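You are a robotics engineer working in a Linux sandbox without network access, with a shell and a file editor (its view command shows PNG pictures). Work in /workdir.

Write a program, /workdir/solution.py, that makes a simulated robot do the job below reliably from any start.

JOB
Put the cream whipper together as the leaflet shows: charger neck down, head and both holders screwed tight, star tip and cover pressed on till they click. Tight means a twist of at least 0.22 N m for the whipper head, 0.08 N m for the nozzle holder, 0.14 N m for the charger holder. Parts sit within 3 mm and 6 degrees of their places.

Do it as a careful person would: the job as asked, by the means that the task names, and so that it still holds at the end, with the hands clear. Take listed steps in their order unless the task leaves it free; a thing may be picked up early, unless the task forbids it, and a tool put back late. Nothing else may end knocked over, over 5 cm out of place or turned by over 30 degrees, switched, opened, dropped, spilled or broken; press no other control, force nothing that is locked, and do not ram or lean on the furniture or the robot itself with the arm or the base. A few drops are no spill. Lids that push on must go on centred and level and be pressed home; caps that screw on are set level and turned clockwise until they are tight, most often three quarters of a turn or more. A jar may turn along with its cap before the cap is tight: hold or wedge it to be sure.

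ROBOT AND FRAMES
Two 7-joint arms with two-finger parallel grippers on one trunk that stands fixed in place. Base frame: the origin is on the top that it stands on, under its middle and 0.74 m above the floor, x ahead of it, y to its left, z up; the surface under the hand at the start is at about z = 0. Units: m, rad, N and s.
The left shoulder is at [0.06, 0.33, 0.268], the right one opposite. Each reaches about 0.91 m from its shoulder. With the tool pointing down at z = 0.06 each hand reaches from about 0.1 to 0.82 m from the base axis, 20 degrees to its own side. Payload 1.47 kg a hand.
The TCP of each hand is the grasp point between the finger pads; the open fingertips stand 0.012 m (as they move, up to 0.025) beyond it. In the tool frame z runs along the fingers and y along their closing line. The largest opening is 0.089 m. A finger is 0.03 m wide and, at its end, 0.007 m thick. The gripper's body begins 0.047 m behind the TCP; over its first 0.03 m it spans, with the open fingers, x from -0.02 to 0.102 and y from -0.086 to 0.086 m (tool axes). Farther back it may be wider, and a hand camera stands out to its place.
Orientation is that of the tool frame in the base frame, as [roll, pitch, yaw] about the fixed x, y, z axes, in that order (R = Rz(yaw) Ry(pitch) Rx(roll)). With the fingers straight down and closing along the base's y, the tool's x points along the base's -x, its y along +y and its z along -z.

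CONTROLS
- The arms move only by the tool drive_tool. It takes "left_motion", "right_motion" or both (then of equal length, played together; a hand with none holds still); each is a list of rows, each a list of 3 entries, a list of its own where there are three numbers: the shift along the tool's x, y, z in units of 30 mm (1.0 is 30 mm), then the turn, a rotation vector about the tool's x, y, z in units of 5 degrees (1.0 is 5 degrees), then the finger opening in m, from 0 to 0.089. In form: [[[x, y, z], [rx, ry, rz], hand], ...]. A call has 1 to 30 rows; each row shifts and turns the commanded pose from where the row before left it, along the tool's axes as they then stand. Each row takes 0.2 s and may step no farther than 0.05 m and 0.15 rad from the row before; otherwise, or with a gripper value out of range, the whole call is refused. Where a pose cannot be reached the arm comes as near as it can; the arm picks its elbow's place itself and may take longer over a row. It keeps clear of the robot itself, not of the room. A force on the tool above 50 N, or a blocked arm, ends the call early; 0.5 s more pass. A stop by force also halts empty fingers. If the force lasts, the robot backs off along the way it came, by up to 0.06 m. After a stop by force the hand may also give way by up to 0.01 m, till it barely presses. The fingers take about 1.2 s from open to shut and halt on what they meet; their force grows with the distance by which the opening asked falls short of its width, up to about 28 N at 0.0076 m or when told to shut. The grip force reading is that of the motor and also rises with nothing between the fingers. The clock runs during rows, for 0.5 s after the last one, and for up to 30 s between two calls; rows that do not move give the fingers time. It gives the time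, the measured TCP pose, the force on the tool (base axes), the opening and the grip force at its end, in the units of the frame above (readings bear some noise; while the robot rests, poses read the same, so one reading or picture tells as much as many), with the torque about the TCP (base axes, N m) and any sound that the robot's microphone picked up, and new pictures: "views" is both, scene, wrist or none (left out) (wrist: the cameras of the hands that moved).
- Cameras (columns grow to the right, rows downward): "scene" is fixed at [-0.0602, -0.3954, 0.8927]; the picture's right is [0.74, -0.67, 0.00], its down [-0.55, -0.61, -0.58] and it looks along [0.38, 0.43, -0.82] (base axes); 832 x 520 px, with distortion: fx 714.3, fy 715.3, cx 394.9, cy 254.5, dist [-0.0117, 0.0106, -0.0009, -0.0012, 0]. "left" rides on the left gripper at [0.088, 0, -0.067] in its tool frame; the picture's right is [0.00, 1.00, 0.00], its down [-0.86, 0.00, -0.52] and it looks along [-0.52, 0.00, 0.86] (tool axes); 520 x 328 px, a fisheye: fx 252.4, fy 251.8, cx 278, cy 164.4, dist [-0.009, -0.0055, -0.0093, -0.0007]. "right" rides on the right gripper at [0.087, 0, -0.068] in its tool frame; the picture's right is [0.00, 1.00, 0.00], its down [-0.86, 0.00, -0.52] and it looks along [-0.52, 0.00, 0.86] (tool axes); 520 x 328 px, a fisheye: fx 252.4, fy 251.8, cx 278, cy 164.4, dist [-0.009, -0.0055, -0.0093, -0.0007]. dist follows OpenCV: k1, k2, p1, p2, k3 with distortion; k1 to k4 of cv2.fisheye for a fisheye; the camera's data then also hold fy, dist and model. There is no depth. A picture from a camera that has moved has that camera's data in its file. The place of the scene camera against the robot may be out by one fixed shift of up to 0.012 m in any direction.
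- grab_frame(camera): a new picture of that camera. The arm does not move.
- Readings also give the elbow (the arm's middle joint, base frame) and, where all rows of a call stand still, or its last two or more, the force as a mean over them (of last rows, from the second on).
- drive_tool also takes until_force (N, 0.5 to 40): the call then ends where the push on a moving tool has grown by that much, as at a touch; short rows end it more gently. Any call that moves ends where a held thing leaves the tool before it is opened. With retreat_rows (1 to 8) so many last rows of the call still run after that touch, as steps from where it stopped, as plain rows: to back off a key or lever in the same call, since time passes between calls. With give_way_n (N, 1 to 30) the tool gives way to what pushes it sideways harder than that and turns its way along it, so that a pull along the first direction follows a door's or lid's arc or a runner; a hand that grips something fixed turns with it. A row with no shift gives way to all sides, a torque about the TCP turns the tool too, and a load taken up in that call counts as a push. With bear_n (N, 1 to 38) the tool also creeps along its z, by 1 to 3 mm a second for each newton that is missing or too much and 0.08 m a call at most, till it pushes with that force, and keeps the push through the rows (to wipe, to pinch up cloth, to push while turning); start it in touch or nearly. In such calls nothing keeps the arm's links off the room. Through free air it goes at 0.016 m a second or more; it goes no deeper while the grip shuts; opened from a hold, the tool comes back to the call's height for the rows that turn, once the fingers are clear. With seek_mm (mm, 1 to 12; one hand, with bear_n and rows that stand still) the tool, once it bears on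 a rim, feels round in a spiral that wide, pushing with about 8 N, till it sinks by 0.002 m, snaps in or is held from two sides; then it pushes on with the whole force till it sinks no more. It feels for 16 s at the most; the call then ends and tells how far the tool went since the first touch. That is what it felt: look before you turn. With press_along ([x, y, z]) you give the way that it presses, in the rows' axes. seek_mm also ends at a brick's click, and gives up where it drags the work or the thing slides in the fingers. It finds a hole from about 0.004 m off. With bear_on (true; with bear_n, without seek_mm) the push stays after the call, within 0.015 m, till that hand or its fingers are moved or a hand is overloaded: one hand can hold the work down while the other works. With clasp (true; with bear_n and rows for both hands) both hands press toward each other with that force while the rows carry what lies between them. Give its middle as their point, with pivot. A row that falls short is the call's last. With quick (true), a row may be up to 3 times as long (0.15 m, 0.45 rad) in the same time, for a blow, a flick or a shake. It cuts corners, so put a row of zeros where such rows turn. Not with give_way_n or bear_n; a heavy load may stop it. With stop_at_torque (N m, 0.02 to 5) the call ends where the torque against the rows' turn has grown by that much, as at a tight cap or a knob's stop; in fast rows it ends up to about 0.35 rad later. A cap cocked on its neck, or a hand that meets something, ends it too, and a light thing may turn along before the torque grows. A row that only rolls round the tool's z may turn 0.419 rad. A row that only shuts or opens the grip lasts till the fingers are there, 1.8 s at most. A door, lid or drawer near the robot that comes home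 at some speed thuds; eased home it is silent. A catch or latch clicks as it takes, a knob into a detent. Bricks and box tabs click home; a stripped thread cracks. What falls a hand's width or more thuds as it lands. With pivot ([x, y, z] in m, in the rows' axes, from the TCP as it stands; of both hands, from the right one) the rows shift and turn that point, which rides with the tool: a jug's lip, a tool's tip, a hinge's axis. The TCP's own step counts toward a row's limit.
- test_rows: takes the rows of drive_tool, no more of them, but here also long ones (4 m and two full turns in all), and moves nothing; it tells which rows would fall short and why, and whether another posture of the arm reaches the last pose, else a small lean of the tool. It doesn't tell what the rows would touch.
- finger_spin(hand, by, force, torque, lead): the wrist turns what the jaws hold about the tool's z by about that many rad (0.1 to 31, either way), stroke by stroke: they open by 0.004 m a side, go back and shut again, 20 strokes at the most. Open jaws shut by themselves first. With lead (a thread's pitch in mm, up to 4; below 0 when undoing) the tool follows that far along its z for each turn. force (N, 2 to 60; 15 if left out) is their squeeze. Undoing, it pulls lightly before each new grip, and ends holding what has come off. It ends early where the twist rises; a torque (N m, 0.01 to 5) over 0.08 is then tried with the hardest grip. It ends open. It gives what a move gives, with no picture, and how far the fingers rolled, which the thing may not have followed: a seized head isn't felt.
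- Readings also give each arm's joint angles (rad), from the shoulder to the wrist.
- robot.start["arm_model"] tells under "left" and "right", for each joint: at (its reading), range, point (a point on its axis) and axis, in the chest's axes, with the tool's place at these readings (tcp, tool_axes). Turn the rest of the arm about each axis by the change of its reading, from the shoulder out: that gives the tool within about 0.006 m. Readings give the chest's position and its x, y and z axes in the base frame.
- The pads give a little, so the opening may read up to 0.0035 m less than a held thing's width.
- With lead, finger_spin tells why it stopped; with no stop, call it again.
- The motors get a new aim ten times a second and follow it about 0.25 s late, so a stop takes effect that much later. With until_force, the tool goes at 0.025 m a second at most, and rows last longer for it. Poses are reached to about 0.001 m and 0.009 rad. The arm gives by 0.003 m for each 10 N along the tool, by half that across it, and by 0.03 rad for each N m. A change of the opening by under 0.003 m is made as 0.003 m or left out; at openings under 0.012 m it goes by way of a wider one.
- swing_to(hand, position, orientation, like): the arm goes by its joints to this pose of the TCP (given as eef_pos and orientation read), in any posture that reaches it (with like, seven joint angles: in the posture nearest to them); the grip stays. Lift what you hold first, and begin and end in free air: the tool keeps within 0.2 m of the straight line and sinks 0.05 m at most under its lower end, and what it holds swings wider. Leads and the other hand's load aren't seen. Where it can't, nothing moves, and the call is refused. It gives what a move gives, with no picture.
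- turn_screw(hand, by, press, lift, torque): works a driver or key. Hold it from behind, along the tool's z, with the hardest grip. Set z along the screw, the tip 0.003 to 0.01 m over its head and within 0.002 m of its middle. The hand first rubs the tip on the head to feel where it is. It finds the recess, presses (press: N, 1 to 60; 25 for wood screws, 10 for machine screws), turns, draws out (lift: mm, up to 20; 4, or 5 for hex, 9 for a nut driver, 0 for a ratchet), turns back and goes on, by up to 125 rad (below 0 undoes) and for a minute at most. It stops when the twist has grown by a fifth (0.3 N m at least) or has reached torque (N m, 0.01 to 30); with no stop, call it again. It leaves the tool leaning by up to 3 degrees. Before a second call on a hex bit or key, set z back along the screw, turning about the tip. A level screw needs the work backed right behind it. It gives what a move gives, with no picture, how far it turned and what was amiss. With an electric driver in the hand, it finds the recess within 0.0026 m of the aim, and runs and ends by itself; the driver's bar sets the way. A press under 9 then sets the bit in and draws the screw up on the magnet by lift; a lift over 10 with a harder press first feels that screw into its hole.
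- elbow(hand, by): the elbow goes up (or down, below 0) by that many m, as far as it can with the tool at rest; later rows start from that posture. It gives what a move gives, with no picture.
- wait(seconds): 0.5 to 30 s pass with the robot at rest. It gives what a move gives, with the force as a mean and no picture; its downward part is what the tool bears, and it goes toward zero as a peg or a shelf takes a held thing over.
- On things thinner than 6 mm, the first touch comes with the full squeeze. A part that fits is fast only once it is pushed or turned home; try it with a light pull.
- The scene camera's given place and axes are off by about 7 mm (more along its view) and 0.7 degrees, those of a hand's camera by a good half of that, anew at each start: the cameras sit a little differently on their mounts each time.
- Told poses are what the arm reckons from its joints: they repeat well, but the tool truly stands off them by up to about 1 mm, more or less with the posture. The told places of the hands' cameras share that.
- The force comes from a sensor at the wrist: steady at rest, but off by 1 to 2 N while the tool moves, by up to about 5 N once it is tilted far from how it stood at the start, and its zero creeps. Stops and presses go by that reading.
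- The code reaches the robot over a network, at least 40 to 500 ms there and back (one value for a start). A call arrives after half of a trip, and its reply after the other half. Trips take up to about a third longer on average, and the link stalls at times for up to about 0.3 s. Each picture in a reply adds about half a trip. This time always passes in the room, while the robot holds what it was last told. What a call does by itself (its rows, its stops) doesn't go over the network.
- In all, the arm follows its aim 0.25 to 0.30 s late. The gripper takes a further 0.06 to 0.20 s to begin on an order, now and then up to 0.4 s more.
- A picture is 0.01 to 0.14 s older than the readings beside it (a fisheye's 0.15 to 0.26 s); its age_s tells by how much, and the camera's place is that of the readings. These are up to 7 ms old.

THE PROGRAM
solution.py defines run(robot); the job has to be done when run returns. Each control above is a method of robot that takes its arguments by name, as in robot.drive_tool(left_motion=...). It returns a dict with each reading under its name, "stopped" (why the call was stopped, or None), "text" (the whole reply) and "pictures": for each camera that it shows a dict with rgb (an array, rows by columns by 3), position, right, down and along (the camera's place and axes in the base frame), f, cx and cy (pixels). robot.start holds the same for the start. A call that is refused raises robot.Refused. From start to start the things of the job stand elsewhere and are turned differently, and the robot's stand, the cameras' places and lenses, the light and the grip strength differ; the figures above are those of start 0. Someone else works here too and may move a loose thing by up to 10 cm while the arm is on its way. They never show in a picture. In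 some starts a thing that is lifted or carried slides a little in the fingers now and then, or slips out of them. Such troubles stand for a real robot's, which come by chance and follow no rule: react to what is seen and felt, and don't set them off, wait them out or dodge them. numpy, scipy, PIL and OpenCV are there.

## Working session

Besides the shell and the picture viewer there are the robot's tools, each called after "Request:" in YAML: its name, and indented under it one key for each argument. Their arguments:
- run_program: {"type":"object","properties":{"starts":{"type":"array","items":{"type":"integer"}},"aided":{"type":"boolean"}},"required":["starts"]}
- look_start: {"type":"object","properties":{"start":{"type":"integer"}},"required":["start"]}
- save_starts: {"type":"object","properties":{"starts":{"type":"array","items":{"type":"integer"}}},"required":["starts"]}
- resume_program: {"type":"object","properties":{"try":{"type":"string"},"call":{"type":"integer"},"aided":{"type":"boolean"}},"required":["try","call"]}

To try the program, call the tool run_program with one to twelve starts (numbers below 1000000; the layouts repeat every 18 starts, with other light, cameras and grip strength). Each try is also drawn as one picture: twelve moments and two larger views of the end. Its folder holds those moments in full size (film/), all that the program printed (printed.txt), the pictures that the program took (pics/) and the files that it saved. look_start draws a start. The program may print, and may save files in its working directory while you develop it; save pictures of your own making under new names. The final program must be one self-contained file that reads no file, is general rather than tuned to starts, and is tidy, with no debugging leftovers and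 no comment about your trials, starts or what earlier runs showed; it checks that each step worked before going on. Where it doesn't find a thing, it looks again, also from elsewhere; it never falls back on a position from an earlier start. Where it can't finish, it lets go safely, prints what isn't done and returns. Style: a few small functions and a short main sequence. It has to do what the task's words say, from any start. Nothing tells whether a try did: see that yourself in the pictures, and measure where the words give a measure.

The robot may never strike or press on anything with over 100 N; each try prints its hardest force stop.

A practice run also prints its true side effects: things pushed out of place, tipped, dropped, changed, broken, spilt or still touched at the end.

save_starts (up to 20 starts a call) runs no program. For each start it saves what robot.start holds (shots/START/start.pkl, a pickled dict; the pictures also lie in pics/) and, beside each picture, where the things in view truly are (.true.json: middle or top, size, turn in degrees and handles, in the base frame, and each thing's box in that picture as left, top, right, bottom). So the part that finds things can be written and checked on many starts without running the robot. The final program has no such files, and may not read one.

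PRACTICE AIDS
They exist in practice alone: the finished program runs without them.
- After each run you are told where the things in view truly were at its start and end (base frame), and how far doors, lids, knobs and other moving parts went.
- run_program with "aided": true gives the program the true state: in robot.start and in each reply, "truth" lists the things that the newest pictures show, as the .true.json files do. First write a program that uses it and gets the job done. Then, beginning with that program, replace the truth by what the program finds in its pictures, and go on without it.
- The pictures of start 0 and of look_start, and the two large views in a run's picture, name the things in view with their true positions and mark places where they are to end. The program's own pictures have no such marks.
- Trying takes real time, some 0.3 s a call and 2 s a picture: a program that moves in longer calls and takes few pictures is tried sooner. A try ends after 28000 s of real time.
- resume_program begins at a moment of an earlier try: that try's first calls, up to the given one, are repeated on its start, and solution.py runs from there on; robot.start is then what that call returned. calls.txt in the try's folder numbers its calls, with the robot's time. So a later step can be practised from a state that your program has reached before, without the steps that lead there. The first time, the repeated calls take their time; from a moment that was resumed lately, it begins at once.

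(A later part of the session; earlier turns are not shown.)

```bash
cd /workdir; d=$(ls -d runs/* | tail -1); echo $d; cat $d/log.txt | cut -c1-250; cp $d/s.png v/a.png
```

```text
runs/012_start1
  #1 22s drive_ l  p[473.8 204.3 112. ] F[0.2 0.  0.5] Mz0.000 o74.9 g0 j7 1.07 
  #2 23s drive_ l  p[473.8 204.4 112.5] F[-0.2  0.1  0.6] Mz0.000 o17.9 g0 j7 1.07 
  #3 24s drive_ l  p[494.2 184.8 120.2] F[0.2 0.  0.4] Mz0.000 o17.9 g0 j7 1.10 
  #4 27s drive_ l {'until_force': 5} p[492.7 185.4  68.6] F[ 0.3 -0.3  0.6] Mz0.000 o17.9 g0 j7 1.08 
  #7 30s drive_ l  p[492.8 185.4  68.9] F[ 0.1 -0.2  0.6] Mz0.010 o7.3 g28 j7 1.09 
  #10 32s drive_ l  p[493.2 185.1  99.1] F[-0.2 -0.1 -0.2] Mz-0.010 o7.3 g28 j7 1.09 
[([0.475, 0.203, 0.061], [0.059, 0.059, 0.045], 0)]
[([0.475, 0.204, 0.062], [0.059, 0.059, 0.045], 0)]
  #16 42s drive_ l {'until_force': 3} p[492.8 185.2  69. ] F[0.  0.2 0.1] Mz0.000 o7.3 g28 j7 1.09 
  #17 44s drive_ l  p[492.6 185.3  68.9] F[0.2 0.1 0.4] Mz0.000 o17.9 g0 j7 1.09 
  #18 44s drive_ l  p[492.1 185.4 119.9] F[-0.2  0.4  0. ] Mz0.000 o18.5 g0 j7 1.10 
  #19 46s drive_ l  p[492.3 185.3 120. ] F[-0.2  0.1  0. ] Mz0.000 o55.9 g0 j7 1.10 
  #21 51s drive_ l {'until_force': 5} p[420.1 293.7  41.6] F[-0.1  0.1  0.2] Mz0.000 o55.9 g0 j7 0.88 
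  #22 52s drive_ l  p[420.  293.7  41.5] F[-0.1  0.   0.2] Mz0.000 o42.1 g1 j7 0.88 
  #25 55s drive_ l  p[420.1 293.5  56.6] F[0.3 0.2 0.2] Mz0.000 o41.1 g0 j7 0.89 
[([0.419, 0.294, 0.022], [0.043, 0.043, 0.005], 0)]
[([0.419, 0.294, 0.022], [0.043, 0.043, 0.005], 0)]
  #31 64s drive_ l {'until_force': 3} p[420.2 293.7  46.7] F[-0.1  0.3  0.6] Mz-0.010 o41.1 g0 j7 0.88 stopped in row 1 (left hand): the force on the tool changed by as much as was asked; the commanded pose now lies on the row's line, as far along as
  #32 65s drive_ l  p[420.1 293.7  46.6] F[-0.1 -0.4  0.3] Mz0.000 o50.4 g0 j7 0.88 
  #33 67s drive_ l  p[420.  293.8  46.8] F[-1.   1.   1.2] Mz0.000 o38.5 g1 j7 0.88 
  #36 69s drive_ l  p[419.6 293.6  61.7] F[0.3 0.2 0. ] Mz-0.010 o38.5 g0 j7 0.90 
[([0.415, 0.294, 0.023], [0.043, 0.043, 0.005], 16)]
[([0.415, 0.294, 0.023], [0.043, 0.043, 0.005], 16)]
  #42 79s drive_ l {'until_force': 3} p[420.4 294.6  44.6] F[0.2 0.2 0.1] Mz0.000 o38.5 g0 j7 0.88 stopped in row 1 (left hand): the force on the tool changed by as much as was asked; the commanded pose now lies on the row's line, as far along as the
  #43 80s drive_ l  p[421.3 293.5  45.8] F[0.3 0.  0. ] Mz-0.010 o50.4 g0 j7 0.88 
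  #44 82s drive_ l  p[421.3 293.5  45.8] F[0.  0.2 0.1] Mz-0.010 o34.3 g0 j7 0.89 
  #47 84s drive_ l  p[421.1 294.   60.5] F[-0.2  0.1  0.3] Mz-0.010 o34.3 g0 j7 0.90 
[([0.414, 0.297, 0.021], [0.043, 0.043, 0.005], 27)]
[([0.414, 0.297, 0.021], [0.043, 0.043, 0.005], 27)]
  #53 94s drive_ l {'until_force': 3} p[419.9 293.3  43.3] F[-0.2  0.3  0.7] Mz0.000 o34.3 g0 j7 0.88 stopped in row 1 (left hand): the force on the tool changed by as much as was asked; the commanded pose now lies on the row's line, as far along as 
  #54 95s drive_ l  p[419.9 293.3  43.2] F[-0.1  0.2  0.1] Mz0.000 o50.4 g0 j7 0.88 
```

View /workdir/v/a.png

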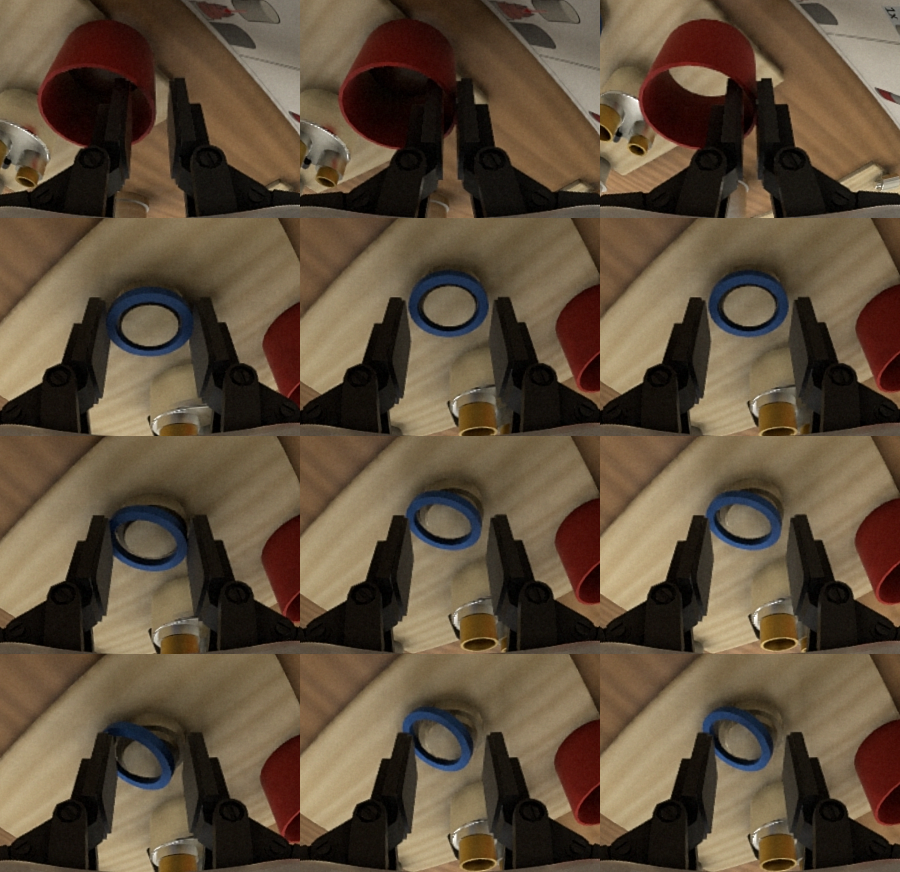

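```bash
cd /workdir; ls; cat build.sh; wc -l src/*.py; cat src/a_geometry.py src/b_shapes.py
```

```text
D.pkl
D2.pkl
__pycache__
build.sh
cal0.py
cam0.pkl
data.py
dev.py
ex1.py
exp.py
geo.py
gt.pkl
gt.py
kin.py
lib0.py
o1.txt
o2.txt
pics
prof.json
prof.py
rec.py
runs
shots
solution.py
src
start0
survey_exp.py
t1.py
t2.py
t3.py
t4.py
t5.py
t6.py
t7.py
t8.py
t9.py
v
whip.py
xcell.py
#!/bin/bash
cat /workdir/src/*.py > /workdir/whip.py
  202 src/a_geometry.py
   68 src/b_shapes.py
  166 src/c_vision.py
  207 src/d_arms.py
  131 src/f_handling.py
  774 total
import copy
import functools
import itertools

import cv2
import numpy as np
from scipy import ndimage
from scipy.spatial.transform import Rotation

MM = 0.001
X, Y, Z = np.eye(3)
inv, norm, rad = np.linalg.inv, np.linalg.norm, np.radians
RNG = np.random.default_rng(0)


# ---------------------------------------------------------------- geometry

def turn(vector):
    return Rotation.from_rotvec(vector).as_matrix()


def frame(origin=(0, 0, 0), axes=np.eye(3)):
    pose = np.tile(np.eye(4), np.broadcast_shapes(np.shape(origin)[:-1], np.shape(axes)[:-2]) + (1, 1))
    pose[..., :3, :3], pose[..., :3, 3] = axes, origin
    return pose


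def unit(vector):
    return vector / np.maximum(norm(vector, axis=-1, keepdims=True), 1e-12)


def axes_from(z, x):
    """Axes with the given z, and with x as near to the given x as can be."""
    z = unit(np.asarray(z, float))
    y = unit(np.cross(z, x))
    return np.array([np.cross(y, z), y, z]).T


def heading(angle):
    return np.stack([np.cos(angle), np.sin(angle), 0 * angle], -1)


def place(pose, points):
    return (pose[..., :3, :3] @ points.swapaxes(-1, -2) + pose[..., :3, 3:]).swapaxes(-1, -2)


def shifted(pose, by):
    return frame(pose[..., :3, 3] + by, pose[..., :3, :3])


def twisted(pose, twist, about=None):
    """The pose shifted by twist[:3] and turned by twist[3:] about a point."""
    about = pose[:3, 3] if about is None else about
    return frame(about + twist[:3], turn(twist[3:])) @ frame(-about) @ pose


def grid(*ranges):
    return np.stack(np.meshgrid(*ranges, indexing="ij"), -1)


def spread(a, b, step):
    """Evenly spaced points between a and b."""
    count = max(1, round(norm(b - a) / step))
    return a + (b - a) * (np.arange(count)[:, None] + 0.5) / count


class Lathe:
    """A turned solid. Its outline is (radius, height) in mm, counterclockwise."""
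    CELL, MARGIN = 0.2 * MM, 4 * MM

    def __init__(self, *outline):
        self.outline = np.array(outline, float) * MM
        self.sides = [(a, b) for a, b in zip(self.outline, np.roll(self.outline, -1, 0)) if a[0] + b[0] > 0]
        self.radius, self.height = self.outline.max(0)
        self.low = np.array([0, self.outline[:, 1].min() - self.MARGIN])
        cells = grid(*[np.arange(a, b + self.MARGIN, self.CELL) for a, b in zip(self.low, self.outline.max(0))])
        gap, inside = np.inf, False
        for a, b in self.sides:
            along = np.clip((cells - a) @ (b - a) / ((b - a) @ (b - a)), 0, 1)[..., None]
            gap = np.minimum(gap, norm(cells - a - along * (b - a), axis=-1))
            if a[1] != b[1]:
                wall = np.interp(cells[..., 1], *np.array(sorted([a[::-1].tolist(), b[::-1].tolist()])).T)
                inside ^= ((a[1] > cells[..., 1]) != (b[1] > cells[..., 1])) & (cells[..., 0] < wall)
        self.field = np.where(inside, -gap, gap)
        self.surface = np.vstack([self.ring(r, z, 4 * MM) for a, b in self.sides for r, z in spread(a, b, 4 * MM)])

    @staticmethod
    def ring(radius, height, step):
        count = int(np.clip(2 * np.pi * radius / step, 8, 48))
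        return heading(np.arange(count) * 2 * np.pi / count) * radius + height * Z

    def gap(self, points):
        cell = (np.stack([np.hypot(points[..., 0], points[..., 1]), points[..., 2]], -1) - self.low) / self.CELL
        near = np.clip(cell, 0, np.array(self.field.shape) - 1)
        index = (near + 0.5).astype(int)
        return self.field[index[..., 0], index[..., 1]] + norm(cell - near, axis=-1) * self.CELL

    def contour(self, eye, step=2 * MM):
        """Points and tangents of the rims and the outline as seen from eye."""
        normals = [unit(np.array([b[1] - a[1], a[0] - b[0]])) for a, b in self.sides]
        reach, bearing = np.hypot(*eye[:2]), np.arctan2(eye[1], eye[0])
        points, tangents = [], []
        for k, ((a, b), normal) in enumerate(zip(self.sides, normals)):
            level = normal @ (a - [0, eye[2]])
            if abs(level) < abs(normal[0]) * reach and normal @ [1, 0] > 0:
                for out in heading(bearing + np.array([1, -1]) * np.arccos(level / (normal[0] * reach))):
                    line = spread(a, b, step) @ [out, Z]
                    points.append(line)
                    tangents.append(np.tile(unit((b - a) @ [out, Z]), (len(line), 1)))
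            before = normals[k - 1]
            if a[0] > 0 and before[0] * normal[1] > before[1] * normal[0]:
                rim = self.ring(*a, step)
                sight = np.c_[rim[:, :2] @ eye[:2] / a[0] - a[0], np.full(len(rim), eye[2] - a[1])]
                faces = (sight @ before > 0).astype(int) + (sight @ normal > 0)
                rim = rim[(faces == 1) | (faces == 2) & (before @ normal < 0.5)]
                points.append(rim)
                tangents.append(unit(np.cross(Z, rim)))
        return np.vstack(points), np.vstack(tangents)


class Box:
    """A block between two corners, in mm."""

    def __init__(self, low, high):
        self.low, self.high = np.array(low) * MM, np.array(high) * MM

    @property
    def surface(self):
        step = max(self.high - self.low) / 9
        cells = grid(*[np.linspace(a, b, 2 + int((b - a) / step)) for a, b in zip(self.low, self.high)]).reshape(-1, 3)
        return cells[self.gap(cells) > -1e-6]

    def gap(self, points):
        out = np.maximum(self.low - points, points - self.high)
        return norm(np.maximum(out, 0), axis=-1) + np.minimum(out.max(-1), 0)

    def contour(self, eye, step=8 * MM):
        """Points and tangents of those edges of the top face that stand against the background."""
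        corners = np.array([self.low, self.high])[[[0, 0, 1], [1, 0, 1], [1, 1, 1], [0, 1, 1]], range(3)]
        points, tangents = [np.zeros((0, 3))], [np.zeros((0, 3))]
        for a, b in zip(corners, np.roll(corners, -1, 0)):
            if np.cross(b - a, Z) @ (eye - a) < 0 < eye[2] - a[2]:
                points.append(spread(a, b, step))
                tangents.append(np.tile(unit(b - a), (len(points[-1]), 1)))
        return np.vstack(points), np.vstack(tangents)


class Balls:
    """A chain of spheres."""

    def __init__(self, centres, radius):
        self.centres, self.radius = centres, radius
        self.surface = np.vstack([centres + radius * side for side in (X, Y, Z, -X, -Y, -Z)])

    def gap(self, points):
        return norm(points[..., None, :] - self.centres, axis=-1).min(-1) - self.radius


class Thing:
    """Solids, each with its own frame, that move as one."""

    def __init__(self, name, solids, pose=np.eye(4)):
        self.name, self.solids, self.pose = name, solids, pose
        self.surface = np.vstack([place(at, solid.surface) for solid, at in solids])
        self.corners = [place(at, grid(*zip(solid.surface.min(0) - 2 * MM, solid.surface.max(0) + 2 * MM)).reshape(-1, 3))
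                        for solid, at in solids]
        self.middle = (self.surface.min(0) + self.surface.max(0)) / 2
        self.size = norm(self.surface - self.middle, axis=1).max() + 3 * MM

    def at(self, pose):
        other = copy.copy(self)
        other.pose = pose
        return other

    @property
    def centre(self):
        return self.pose[:3, :3] @ self.middle + self.pose[:3, 3]

    @property
    def axis(self):
        return self.pose[:3, 2]

    def gap(self, points, within=0.03):
        """How far the points lie from the thing; far ones count as `within`."""
        flat = points.reshape(-1, 3).T
        gaps = np.full(flat.shape[1], float(within))
        for (solid, at), corners in zip(self.solids, self.corners):
            box, near = place(self.pose, corners), np.ones(len(gaps), bool)
            for values, low, high in zip(flat, box.min(0) - within, box.max(0) + within):
                near &= (low < values) & (values < high)
            if near.any():
                gaps[near] = np.minimum(gaps[near], solid.gap(place(inv(self.pose @ at), flat.T[near])))
        return gaps.reshape(points.shape[:-1])

    def contour(self, eye):
        points, tangents = [], []
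        for solid, at in self.solids:
            pose = self.pose @ at
            p, t = solid.contour((eye - pose[:3, 3]) @ pose[:3, :3])
            points.append(place(pose, p))
            tangents.append(t @ pose[:3, :3].T)
        return np.vstack(points), np.vstack(tangents)


# ---------------------------------------------------------------- the things of the job, in mm

HERE = np.eye(4)


def mm(x=0, y=0, z=0, axes=np.eye(3)):
    return frame(np.array([x, y, z]) * MM, axes)


def rod(a, b, radius):
    a, b = np.array(a, float), np.array(b, float)
    length = norm(b - a)
    return Lathe((0, 0), (radius, 0), (radius, length), (0, length)), mm(*a, axes_from(b - a, X))


def pipe(inner, outer, low, high):
    return Lathe((inner, low), (outer, low), (outer, high), (inner, high))


def turned(name, *outline):
    return Thing(name, [(Lathe(*outline), HERE)])


NOZZLE_PORT, CHARGER_PORT = -17.6, 14.3
BOTTLE = turned("bottle", (0, 0), (29.3, 0), (29.3, 10), (26, 10), (26, 93.5), (21.2, 106), (21.2, 118), (18.2, 118),
                (18.2, 4), (0, 4))
SLEEVE = turned("sleeve", (27.3, 0), (29.5, 0), (29.5, 45), (27.3, 45))
TUBE = turned("measuring tube", (12.3, 0), (15, 0), (17, 4), (17, 35.4), (21.2, 35.4), (21.2, 37.4), (14.6, 37.4),
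              (14.6, 49.4), (12.3, 49.4))
GASKET = turned("gasket", (16.3, 0), (21.4, 0), (21.4, 5), (16.3, 5))
HEAD = Thing("head", [(Lathe((23, 0), (28.7, 0), (28.7, 32.3), (0, 32.3), (0, 29), (23, 29)), HERE),
                      (Lathe((6.1, 32), (10.2, 32), (10.2, 47.4), (8, 47.4), (8, 55.4), (6.1, 55.4)), mm(NOZZLE_PORT)),
                      (pipe(10.1, 11.9, 32, 57.4), mm(CHARGER_PORT)),
                      rod((0, 21, 36.4), (0, 34.7, 35.3), 3), rod((0, 34.7, 35.3), (0, 46.3, 8.1), 3)])
PISTON = turned("piston", (0, 0), (4.5, 0), (4.5, 26.5), (4.8, 27.5), (4.8, 38), (0, 38))
NOZZLE_HOLDER = turned("nozzle holder", (9.5, 0), (11.2, 0), (11.2, 30), (5.6, 30), (5.6, 38), (0, 38), (0, 26), (9.5, 26))
CHARGER = turned("charger", (0, 0), (3.6, 0), (3.6, 8), (8.8, 17.7), (8.8, 58.8), (7.7, 61.6), (4.1, 64.6), (0, 65))
CHARGER_HOLDER = turned("charger holder", (13.4, 0), (14.9, 0), (14.9, 66.2), (11.4, 70), (0, 70), (0, 66), (13.4, 64))
TIP = turned("star tip", (7, 0), (9.6, 0), (9.6, 12), (7.4, 12), (7, 23.7), (3.8, 36), (2.8, 36), (5.5, 23.7), (5.5, 12), (7, 12))
COVER = turned("cover", (9.2, 0), (10.2, 0), (10.2, 29), (0, 29), (0, 27.5), (9.2, 27.5))

BOARD = (Box((-135, -100, 0), (135, 100, 9)), HERE)
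LEFT_BOARD = Thing("left board", [BOARD, (Lathe((0, 9), (18.3, 9), (18.3, 19), (15, 19), (15, 23.5), (0, 23.5)), mm(55, 50))])
RIGHT_BOARD = Thing("right board", [BOARD, (pipe(10.3, 15.8, 9, 37.5), mm(0, 55)), (pipe(6.8, 11.2, 9, 24.5), mm(-78, 55))])
LEAFLET = Thing("leaflet", [(Box((0, -210, -4), (300, 210, 0)), mm(0, 0, 5.5, turn(-rad(60) * Y)))])
ROOM = Thing("room", [(Box((-900, -900, -100), (900, 900, 0)), HERE), (Box((720, -900, 0), (900, 900, 900)), HERE)])
TRUNK = Thing("trunk", [(Box((-100, -50, 0), (56, 50, 115)), HERE), (Box((-25, -25, 0), (25, 25, 900)), HERE),
                        *[(Balls(spread(0 * Z, 0.3 * Z, 0.02), 0.065), mm(60, side * 330, -10)) for side in (1, -1)]])


def fingertip(opening):
    """How far the fingertips stand beyond the TCP, in m."""
    return np.sqrt(0.055 ** 2 - (opening / 2 - 0.009) ** 2) - 0.030


@functools.cache
def gripper(opening):
    half, tip = opening / 2, fingertip(opening * MM) / MM
    finger = [(Box((-15, half, tip - 40), (15, half + 7, tip)), HERE),
              (Box((-12, half + 7, tip - 40), (12, half + 13, tip - 10)), HERE),
              (Box((-8, -9, 0), (8, 6, 47)), mm(0, half + 9, tip - 41, axes_from([0, 1, -1.05], X))),
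              (Box((-13, -7, 0), (13, 7, 55)), mm(0, half + 8, tip - 41, axes_from([0, 12 - half, -tip - 30], X)))]
    body = [Box((-28, -53, -100), (28, 53, -45)), Box((-36, -50, -150), (36, 50, -100)),
            Box((-58, -18, -120), (-28, 18, -78)), Box((70, -14, -100), (108, 14, -68)), Box((36, -6, -125), (70, 6, -85))]
    mirror = frame(axes=turn(np.pi * Z))
    return Thing("hand", finger + [(box, mirror @ at) for box, at in finger] + [(box, HERE) for box in body])
```

```bash
cd /workdir; cat src/c_vision.py src/d_arms.py
```

```text
# ---------------------------------------------------------------- pictures

def told_pose(picture):
    axes = np.array([picture[key] for key in ("right", "down", "along")]).T
    return frame(picture["position"], Rotation.from_matrix(axes).as_matrix())


class Camera:
    """A hand camera: its place on the tool as told, and by how much that turns out to be off."""

    def __init__(self, picture, tool):
        self.told, self.error = inv(tool) @ told_pose(picture), HERE

    @property
    def mount(self):
        return self.told @ self.error


class View:
    """One picture of a hand camera."""

    def __init__(self, picture, camera, hand):
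        self.lens, self.camera, self.hand = picture, camera, hand
        self.told, self.offset = told_pose(picture), np.zeros(3)
        self.rgb = cv2.GaussianBlur(picture["rgb"].astype(np.float32), (0, 0), 0.7)
        tone = self.rgb @ np.float32([[0.5, 1.4, 0.6], [0.5, -1.4, 0.6], [0.3, 0, -1.2]])
        level = cv2.GaussianBlur(self.rgb.mean(2), (0, 0), 5)[..., None] + 20
        self.slopes = [cv2.Sobel(tone, -1, 1 - k, k, scale=1 / 8) / level for k in (0, 1)]

    @property
    def pose(self):
        return shifted(self.told @ self.camera.error, self.offset)

    @property
    def eye(self):
        return self.pose[:3, 3]

    def pixel(self, points):
        """Where the points show; far outside the picture if they are out of the lens's circle."""
        pose, lens = self.pose, self.lens
        local = (points - pose[:3, 3]) @ pose[:3, :3]
        aside = np.hypot(local[..., 0], local[..., 1])
        angle = np.arctan2(aside, local[..., 2])
        scale = angle * np.polyval([*lens["dist"][::-1], 1], angle ** 2) / np.maximum(aside, 1e-9)
        pixels = local[..., :2] * scale[..., None] * [lens["f"], lens["fy"]] + [lens["cx"], lens["cy"]]
        return np.where(angle[..., None] < 1.03, pixels, -99)

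    def clear(self):
        """The pixels that the camera's own hand does not cover."""
        mask = np.zeros(self.rgb.shape[:2], np.uint8)
        for box, at in self.hand.solids[:8]:
            pixels = self.pixel(place(self.hand.pose @ at, box.surface))
            pixels = pixels[pixels[:, 0] > -99]
            if len(pixels) > 2:
                cv2.fillConvexPoly(mask, cv2.convexHull(pixels.round().astype(np.int32)), 1)
        mask[0] = mask[-16:] = mask[:, [0, -1]] = 1
        return cv2.distanceTransform(1 - mask, cv2.DIST_L2, 3)

    @staticmethod
    def sample(image, pixels):
        flat = pixels.reshape(-1, 2).astype(np.float32)
        rows = np.resize(flat, (len(flat) // 1024 + 1, 1024, 2))
        values = cv2.remap(image, rows, None, cv2.INTER_LINEAR).reshape(-1, *image.shape[2:])
        return values[:len(flat)].reshape(*pixels.shape[:-1], *image.shape[2:])

    def hidden(self, points, things):
        """Which of the points lie behind one of the things."""
        towards, hidden = unit(self.eye - points), np.zeros(len(points), bool)
        for thing in things:
            along = ((thing.centre - points) * towards).sum(1)
            near = (norm(points + along[:, None] * towards - thing.centre, axis=1) < thing.size) & ~hidden
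            if near.any():
                steps = np.linspace(0, 1, 40) ** 1.6
                first = np.maximum(along[near] - thing.size, 0.7 * MM)
                last = np.clip(along[near] + thing.size, 0.7 * MM, norm(self.eye - points[near], axis=1) - 0.02)
                path = (first[:, None] + (last - first)[:, None] * steps)[..., None] * towards[near, None]
                hidden[near] = thing.gap(points[near, None] + path, 0).min(1) < -0.15 * MM
        return hidden


class Edges:
    """The edges that a view shows across a thing's expected contour, up to `reach` pixels from it."""

    def __init__(self, view, thing, others, reach, margin=3):
        self.view, self.thing = view, thing
        points, tangents = thing.contour(view.eye)
        keep = view.sample(view.clear, view.pixel(points)) > margin
        keep[keep] = ~view.hidden(points[keep], [thing, *others])
        self.points, tangents = points[keep], tangents[keep]
        self.pixels = view.pixel(self.points)
        rate = (view.pixel(self.points[:, None] + 1e-5 * np.eye(3)) - self.pixels[:, None]) / 1e-5
        along = unit(np.einsum("nk,nkp->np", tangents, rate))
        self.across = along @ [[0, 1], [-1, 0]]
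        self.rate = np.einsum("nkp,np->nk", rate, self.across)
        steps = np.arange(-reach - 1, reach + 1.1, 0.5)
        spots = (self.pixels[:, None, None] + steps[:, None, None] * self.across[:, None, None]
                 + np.array([[-1.2], [0], [1.2]]) * along[:, None, None])
        slope = np.stack([view.sample(image, spots).mean(2) for image in view.slopes], -1)
        strength = norm(np.einsum("nscp,np->nsc", slope, self.across), axis=-1)
        aslant = norm(np.einsum("nscp,np->nsc", slope, along), axis=-1)
        before, here, after = strength[:, :-2], strength[:, 1:-1], strength[:, 2:]
        peak = (here > before) & (here >= after)
        self.offsets = steps[1:-1] + peak * 0.25 * (after - before) / np.maximum(2 * here - before - after, 1e-9)
        clean = np.maximum(here - 1.5 * aslant[:, 1:-1], 0) ** 2
        self.weights = peak * clean / (clean + 0.035 ** 2)

    def nearest(self, expected, width):
        """For each point, where its edge lies and how far that can be trusted."""
        share = self.weights * np.exp(-0.5 * ((self.offsets - expected[:, None]) / width) ** 2)
        total = share.sum(1)
        return (share * self.offsets).sum(1) / np.maximum(total, 1e-9), total / (total + 0.3)

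    def match(self):
        return (self.weights * np.exp(-0.5 * (self.offsets / 0.8) ** 2)).max(1, initial=0)


FREE = np.array([0.01, 0.01, 0.01, 0.3, 0.3, 0.3])
LEVEL = np.array([0.01, 0.01, 0, 0, 0, 0.3])


def fit(views, loose, others=(), reaches=(6, 3, 2), mounts=0, drift=0):
    """Move the things in `loose` (thing: how far it may shift and turn) till their contours lie on the pictures' edges.

    With `mounts` the cameras may also move on their tools, and with `drift` each picture's place may shift by that much.
    Returns how well each thing matches, from 0 to 1.
    """
    things, cameras = list(loose), list(dict.fromkeys(view.camera for view in views))
    slack = np.concatenate([*loose.values(), np.tile(mounts * np.array([4 * MM] * 3 + [0.01] * 3), len(cameras)),
                            np.tile([drift] * 3 + [0] * 3, len(views))])
    moved = np.zeros(len(slack))
    for reach in reaches:
        found = [Edges(view, thing, [other for other in (*things, *others) if other is not thing], reach, reach + 1)
                 for thing in things for view in views]
        blocks = []
        for edges in found:
            block = np.zeros((len(edges.points), len(slack) // 6, 6))
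            pose, rate = edges.view.pose, edges.rate
            block[:, things.index(edges.thing)] = np.c_[rate, np.cross(edges.points - edges.thing.centre, rate)]
            block[:, len(things) + cameras.index(edges.view.camera)] = -np.c_[
                rate @ pose[:3, :3], np.cross(edges.points - pose[:3, 3], rate) @ pose[:3, :3]]
            block[:, len(things) + len(cameras) + views.index(edges.view), :3] = -rate
            blocks.append(block.reshape(-1, len(slack))[:, slack > 0] * slack[slack > 0])
        rates, step = np.vstack(blocks), np.zeros((slack > 0).sum())
        for width in np.geomspace(reach * 0.6, max(0.6, reach * 0.2), 8):
            seen, trust = map(np.concatenate, zip(*[e.nearest(b @ step, width) for e, b in zip(found, blocks)]))
            weighed = rates.T * trust / (3 * width ** 2)
            step = np.linalg.solve(weighed @ rates + np.eye(len(step)), weighed @ seen - moved[slack > 0])
        change = np.zeros(len(slack))
        change[slack > 0] = step
        moved += change
        twists = iter((change * slack).reshape(-1, 6))
        for thing, twist in zip(things, twists):
            thing.pose = twisted(thing.pose, twist, thing.centre)
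        for camera, twist in zip(cameras, twists):
            camera.error = camera.error @ frame(twist[:3], turn(twist[3:]))
        for view, twist in zip(views, twists):
            view.offset = view.offset + twist[:3]
    return [match(views, thing, [other for other in (*things, *others) if other is not thing]) for thing in things]


def match(views, thing, others=()):
    values = np.concatenate([Edges(view, thing, others, 2).match() for view in views])
    return values.sum() / (len(values) + 10)


# ---------------------------------------------------------------- the arms

class Trouble(Exception):
    """A step did not go as planned."""


OPEN = 0.089
DOWN = np.diag([-1.0, 1, -1])
REST = np.array([0.6, -0.2, 0, 2, 0, 1.4, 0])
STIFFNESS = np.array([0.7, 1, 1, 0.3, 1, 0.3, 0])
LINK_RADIUS = 0.06
CRUISE = 0.095


def clearance(points, things, within=0.03):
    """For each set of points, how near it comes to the things."""
    return np.min([thing.gap(points, within).min(-1) for thing in things], 0)


class Arm:
    """One arm with its gripper and camera. `load` is what it holds, placed in the tool's frame."""

    def __init__(self, cell, side):
        start = cell.robot.start
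        model, chest = start["arm_model"][side], np.array(start["chest position"])
        self.cell, self.side, self.opening, self.load = cell, side, OPEN, None
        self.zero, self.limits = np.array(model["at"]), np.array(model["range"]).T
        self.points, self.axes = model["point"] + chest, unit(np.array(model["axis"]))
        self.tcp = frame(model["tcp"] + chest, Rotation.from_matrix(np.array(model["tool_axes"]).T).as_matrix())
        self.camera = Camera(start["pictures"][side], self.pose)

    def reading(self, name):
        return np.array(self.cell.state[f"{self.side}_{name}"])

    @property
    def pose(self):
        return frame(self.reading("eef_pos"), Rotation.from_euler("xyz", self.reading("orientation")).as_matrix())

    @property
    def posture(self):
        return self.reading("joint angles")

    @property
    def hand(self):
        return gripper(round(self.reading("opening") / MM)).at(self.pose)

    @property
    def body(self):
        forearm = self.links(self.posture[None])[0]
        return Thing("arm", [(Balls(np.vstack([spread(self.points[0], forearm[0], 0.04), forearm]), LINK_RADIUS), HERE)])

    def chain(self, postures):
        """The tool's poses, and the joints' places and axes."""
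        poses, points, axes = np.tile(HERE, (len(postures), 1, 1)), [], []
        for angles, point, axis in zip((postures - self.zero).T, self.points, self.axes):
            points.append(place(poses, point[None])[:, 0])
            axes.append(poses[:, :3, :3] @ axis)
            poses = poses @ frame(point) @ frame(axes=turn(angles[:, None] * axis)) @ frame(-point)
        return poses @ self.tcp, np.stack(points, 1), np.stack(axes, 1)

    def links(self, postures):
        """Centres of spheres that fill the forearm and the wrist."""
        tools, joints, _ = self.chain(postures)
        forearm = joints[:, 3, None] + (joints[:, 4] - joints[:, 3])[:, None] * np.linspace(0, 1, 9)[:, None]
        return np.concatenate([forearm, place(tools, np.outer([-0.24, -0.2], Z))], 1)

    def solve(self, goals, postures, ease=25):
        """Postures that reach the goals, found from the given ones and eased toward rest, and whether they do."""
        for step in range(ease + 12):
            tools, points, axes = self.chain(postures)
            error = np.c_[goals[..., :3, 3] - tools[:, :3, 3],
                          0.3 * Rotation.from_matrix(goals[..., :3, :3] @ tools[:, :3, :3].swapaxes(1, 2)).as_rotvec()]
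            rates = np.concatenate([np.cross(axes, tools[:, None, :3, 3] - points), 0.3 * axes], 2)
            pull = (REST - postures) * STIFFNESS * 0.2 * (step < ease)
            left = error - np.einsum("nj,njk->nk", pull, rates)
            move = pull + (rates @ np.linalg.solve(rates.swapaxes(1, 2) @ rates + 1e-4 * np.eye(6), left[..., None]))[..., 0]
            move /= np.maximum(1, np.abs(move).max(1, keepdims=True) / 0.4)
            postures = np.clip(postures + move, self.limits[0] + 0.12, self.limits[1] - 0.12)
        return postures, norm(error, axis=1) < 0.3 * MM

    def reach(self, goals, things):
        """For each goal the easiest posture that keeps the links clear, and its strain; infinite if there is none."""
        seeds = REST + [[0, 0, 0, 0, 0, 0, -2], [0] * 7, [0, 0, 0, 0, 0, 0, 2], [0, 0, 0.5, 0, 1, 0, 0], [0, 0, -0.5, 0, -1, 0, 0]]
        postures, reached = self.solve(np.repeat(goals, len(seeds), 0), np.tile(seeds, (len(goals), 1)))
        reached &= clearance(self.links(postures), things, 0.1) > LINK_RADIUS + 0.01
        near_limit = np.maximum(0.45 - np.minimum(postures - self.limits[0], self.limits[1] - postures), 0).sum(1)
        strain = np.where(reached, norm((postures - REST) * STIFFNESS, axis=1) + 3 * near_limit, np.inf)
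        best = strain.reshape(len(goals), -1).argmin(1) + len(seeds) * np.arange(len(goals))
        return postures[best], strain[best]

    @property
    def other(self):
        return next(arm for arm in self.cell.arms if arm is not self)

    @property
    def carried(self):
        return [self.load.at(self.pose @ self.load.pose)] if self.load else []

    def obstacles(self, but=()):
        things = [ROOM, TRUNK, *self.cell.things, self.other.hand, self.other.body, *self.other.carried]
        return [thing for thing in things if thing not in but]

    def outline(self):
        """Points on the hand and its load, in the tool's frame."""
        hand = gripper(round(self.reading("opening") / MM)).surface[::3]
        return np.vstack([hand, place(self.load.pose, self.load.surface[::3])]) if self.load else hand

    def call(self, control, **arguments):
        try:
            self.cell.state = getattr(self.cell.robot, control)(**arguments)
        except self.cell.robot.Refused as refusal:
            raise Trouble(f"the {self.side} arm refused: {refusal}")
        return self.cell.state["stopped"]

    def drive(self, rows, **options):
        """Play rows of (shift, turn) in the tool's axes; returns why they were stopped, if they were."""
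        rows = [[list(shift / 0.03), list(rotation / rad(5)), float(self.opening)] for shift, rotation in rows]
        return self.call("drive_tool", **{f"{self.side}_motion": rows}, **options)

    def line(self, goal, step=0.03, **options):
        """Move the tool straight to the goal; returns why it was stopped, if it was."""
        way = inv(self.pose) @ goal
        rotation = Rotation.from_matrix(way[:3, :3]).as_rotvec()
        count = int(max(min(norm(way[:3, 3]) / step, 29), norm(rotation) / 0.12)) + 1
        return self.drive([(way[:3, 3] @ turn(rotation * k / count) / count, rotation / count) for k in range(count)], **options)

    def grip(self, opening):
        opening = min(max(opening, 0), OPEN)
        if opening != self.opening:
            self.opening = opening
            self.drive([(0 * Z, 0 * Z)] * 2)

    def route(self, goal):
        """Postures that lead to the goal posture through free air."""
        ends, outline, things = np.array([self.posture, goal]), self.outline(), self.obstacles()
        tools = self.chain(ends)[0]
        margin = min(0.025, 0.8 * clearance(place(tools, outline), things).min())
        floor = min(CRUISE, place(tools, outline)[..., 2].min()) - 0.012
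        raised = np.array([shifted(tool, by * Z) for by in (0.04, 0.1, 0.2) for tool in tools])
        stops, reached = self.solve(raised, np.tile(ends, (3, 1)), 0)
        hubs = [[swivel, -0.3, 0, 2.2, 0, 1.2, end[6]] for swivel in (-0.3, 0.6) for end in ends]
        stops = np.vstack([ends, stops[reached], hubs])

        @functools.cache
        def free(a, b):
            postures = spread(stops[a], stops[b], 0.05)
            points = place(self.chain(postures)[0], outline)
            return (points[..., 2].min() > floor and clearance(points, things).min() > margin
                    and clearance(self.links(postures), things, 0.1).min() > LINK_RADIUS)

        ways = [(0, *between, 1) for count in range(4) for between in itertools.permutations(range(2, len(stops)), count)]
        for way in sorted(ways, key=lambda way: norm(np.diff(stops[list(way)], axis=0), axis=1).sum() + 0.1 * len(way)):
            if all(free(a, b) for a, b in itertools.pairwise(way)):
                return stops[list(way)]
        raise Trouble(f"the {self.side} arm has no free way")

    def swing(self, posture):
        """Travel to a posture, in stages so short that the arm keeps to the checked way."""
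        for a, b in itertools.pairwise(self.route(posture)):
            count = int(np.abs((b - a) / [0.8, 0.6, 0.8, 0.6, 0.8, 0.8, 2]).max()) + 1
            for stage in a + (b - a) * np.arange(1, count + 1)[:, None] / count:
                tool = self.chain(stage[None])[0][0]
                if self.call("swing_to", hand=self.side, position=list(tool[:3, 3]), like=list(stage),
                             orientation=list(Rotation.from_matrix(tool[:3, :3]).as_euler("xyz"))):
                    raise Trouble(self.cell.state["stopped"])

    def go(self, goals, costs=0, within=0.015):
        """Travel to the cheapest of the goals that is clear and in reach, and return its number."""
        costs = np.zeros(len(goals)) + costs
        for batch in np.array_split(np.argsort(costs), len(goals) // 40 + 1):
            batch = batch[clearance(place(goals[batch], self.outline()), self.obstacles()) > within]
            if len(batch):
                postures, strain = self.reach(goals[batch], self.obstacles())
                total = costs[batch] + 0.3 * strain + 0.05 * norm(postures - self.posture, axis=1)
                if np.isfinite(total.min()):
                    self.swing(postures[total.argmin()])
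                    return batch[total.argmin()]
        raise Trouble(f"the {self.side} arm cannot get there")

    def raised(self, tool):
        """The tool pose moved up till the hand and its load are above all that lies about."""
        return shifted(tool, max(CRUISE - place(tool, self.outline())[:, 2].min(), 0) * Z)

    def rise(self):
        if norm(self.raised(self.pose) - self.pose) > 5 * MM:
            self.line(self.raised(self.pose))

    def park(self):
        outward = np.sign(self.points[0, 1])
        goal = frame((0.22, outward * 0.52, 0.35), turn(outward * rad(90) * Z) @ DOWN)
        if norm(goal - self.pose) > 0.05:
            self.rise()
            self.go(goal[None])

    def look(self):
        self.call("wait", seconds=0.5)
        return View(self.cell.robot.grab_frame(camera=self.side)["pictures"][self.side], self.camera, self.hand)

    def viewpoints(self, target, *options):
        """Tool poses that show the target, for all choices of (bearing, angle of height, distance, roll, aim)."""
        choices = grid(*options).reshape(-1, 5)
        bearing, height, distance, roll, aim = choices.T[..., None]
        axes = turn(bearing * Z) @ turn(-height * Y) @ np.array([-Y, Z, -X]).T @ turn(roll * Z) @ turn(-aim * X)
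        back = heading(bearing[:, 0]) * np.cos(height) + Z * np.sin(height)
        return frame(target + distance * back, axes) @ inv(self.camera.mount), choices
```

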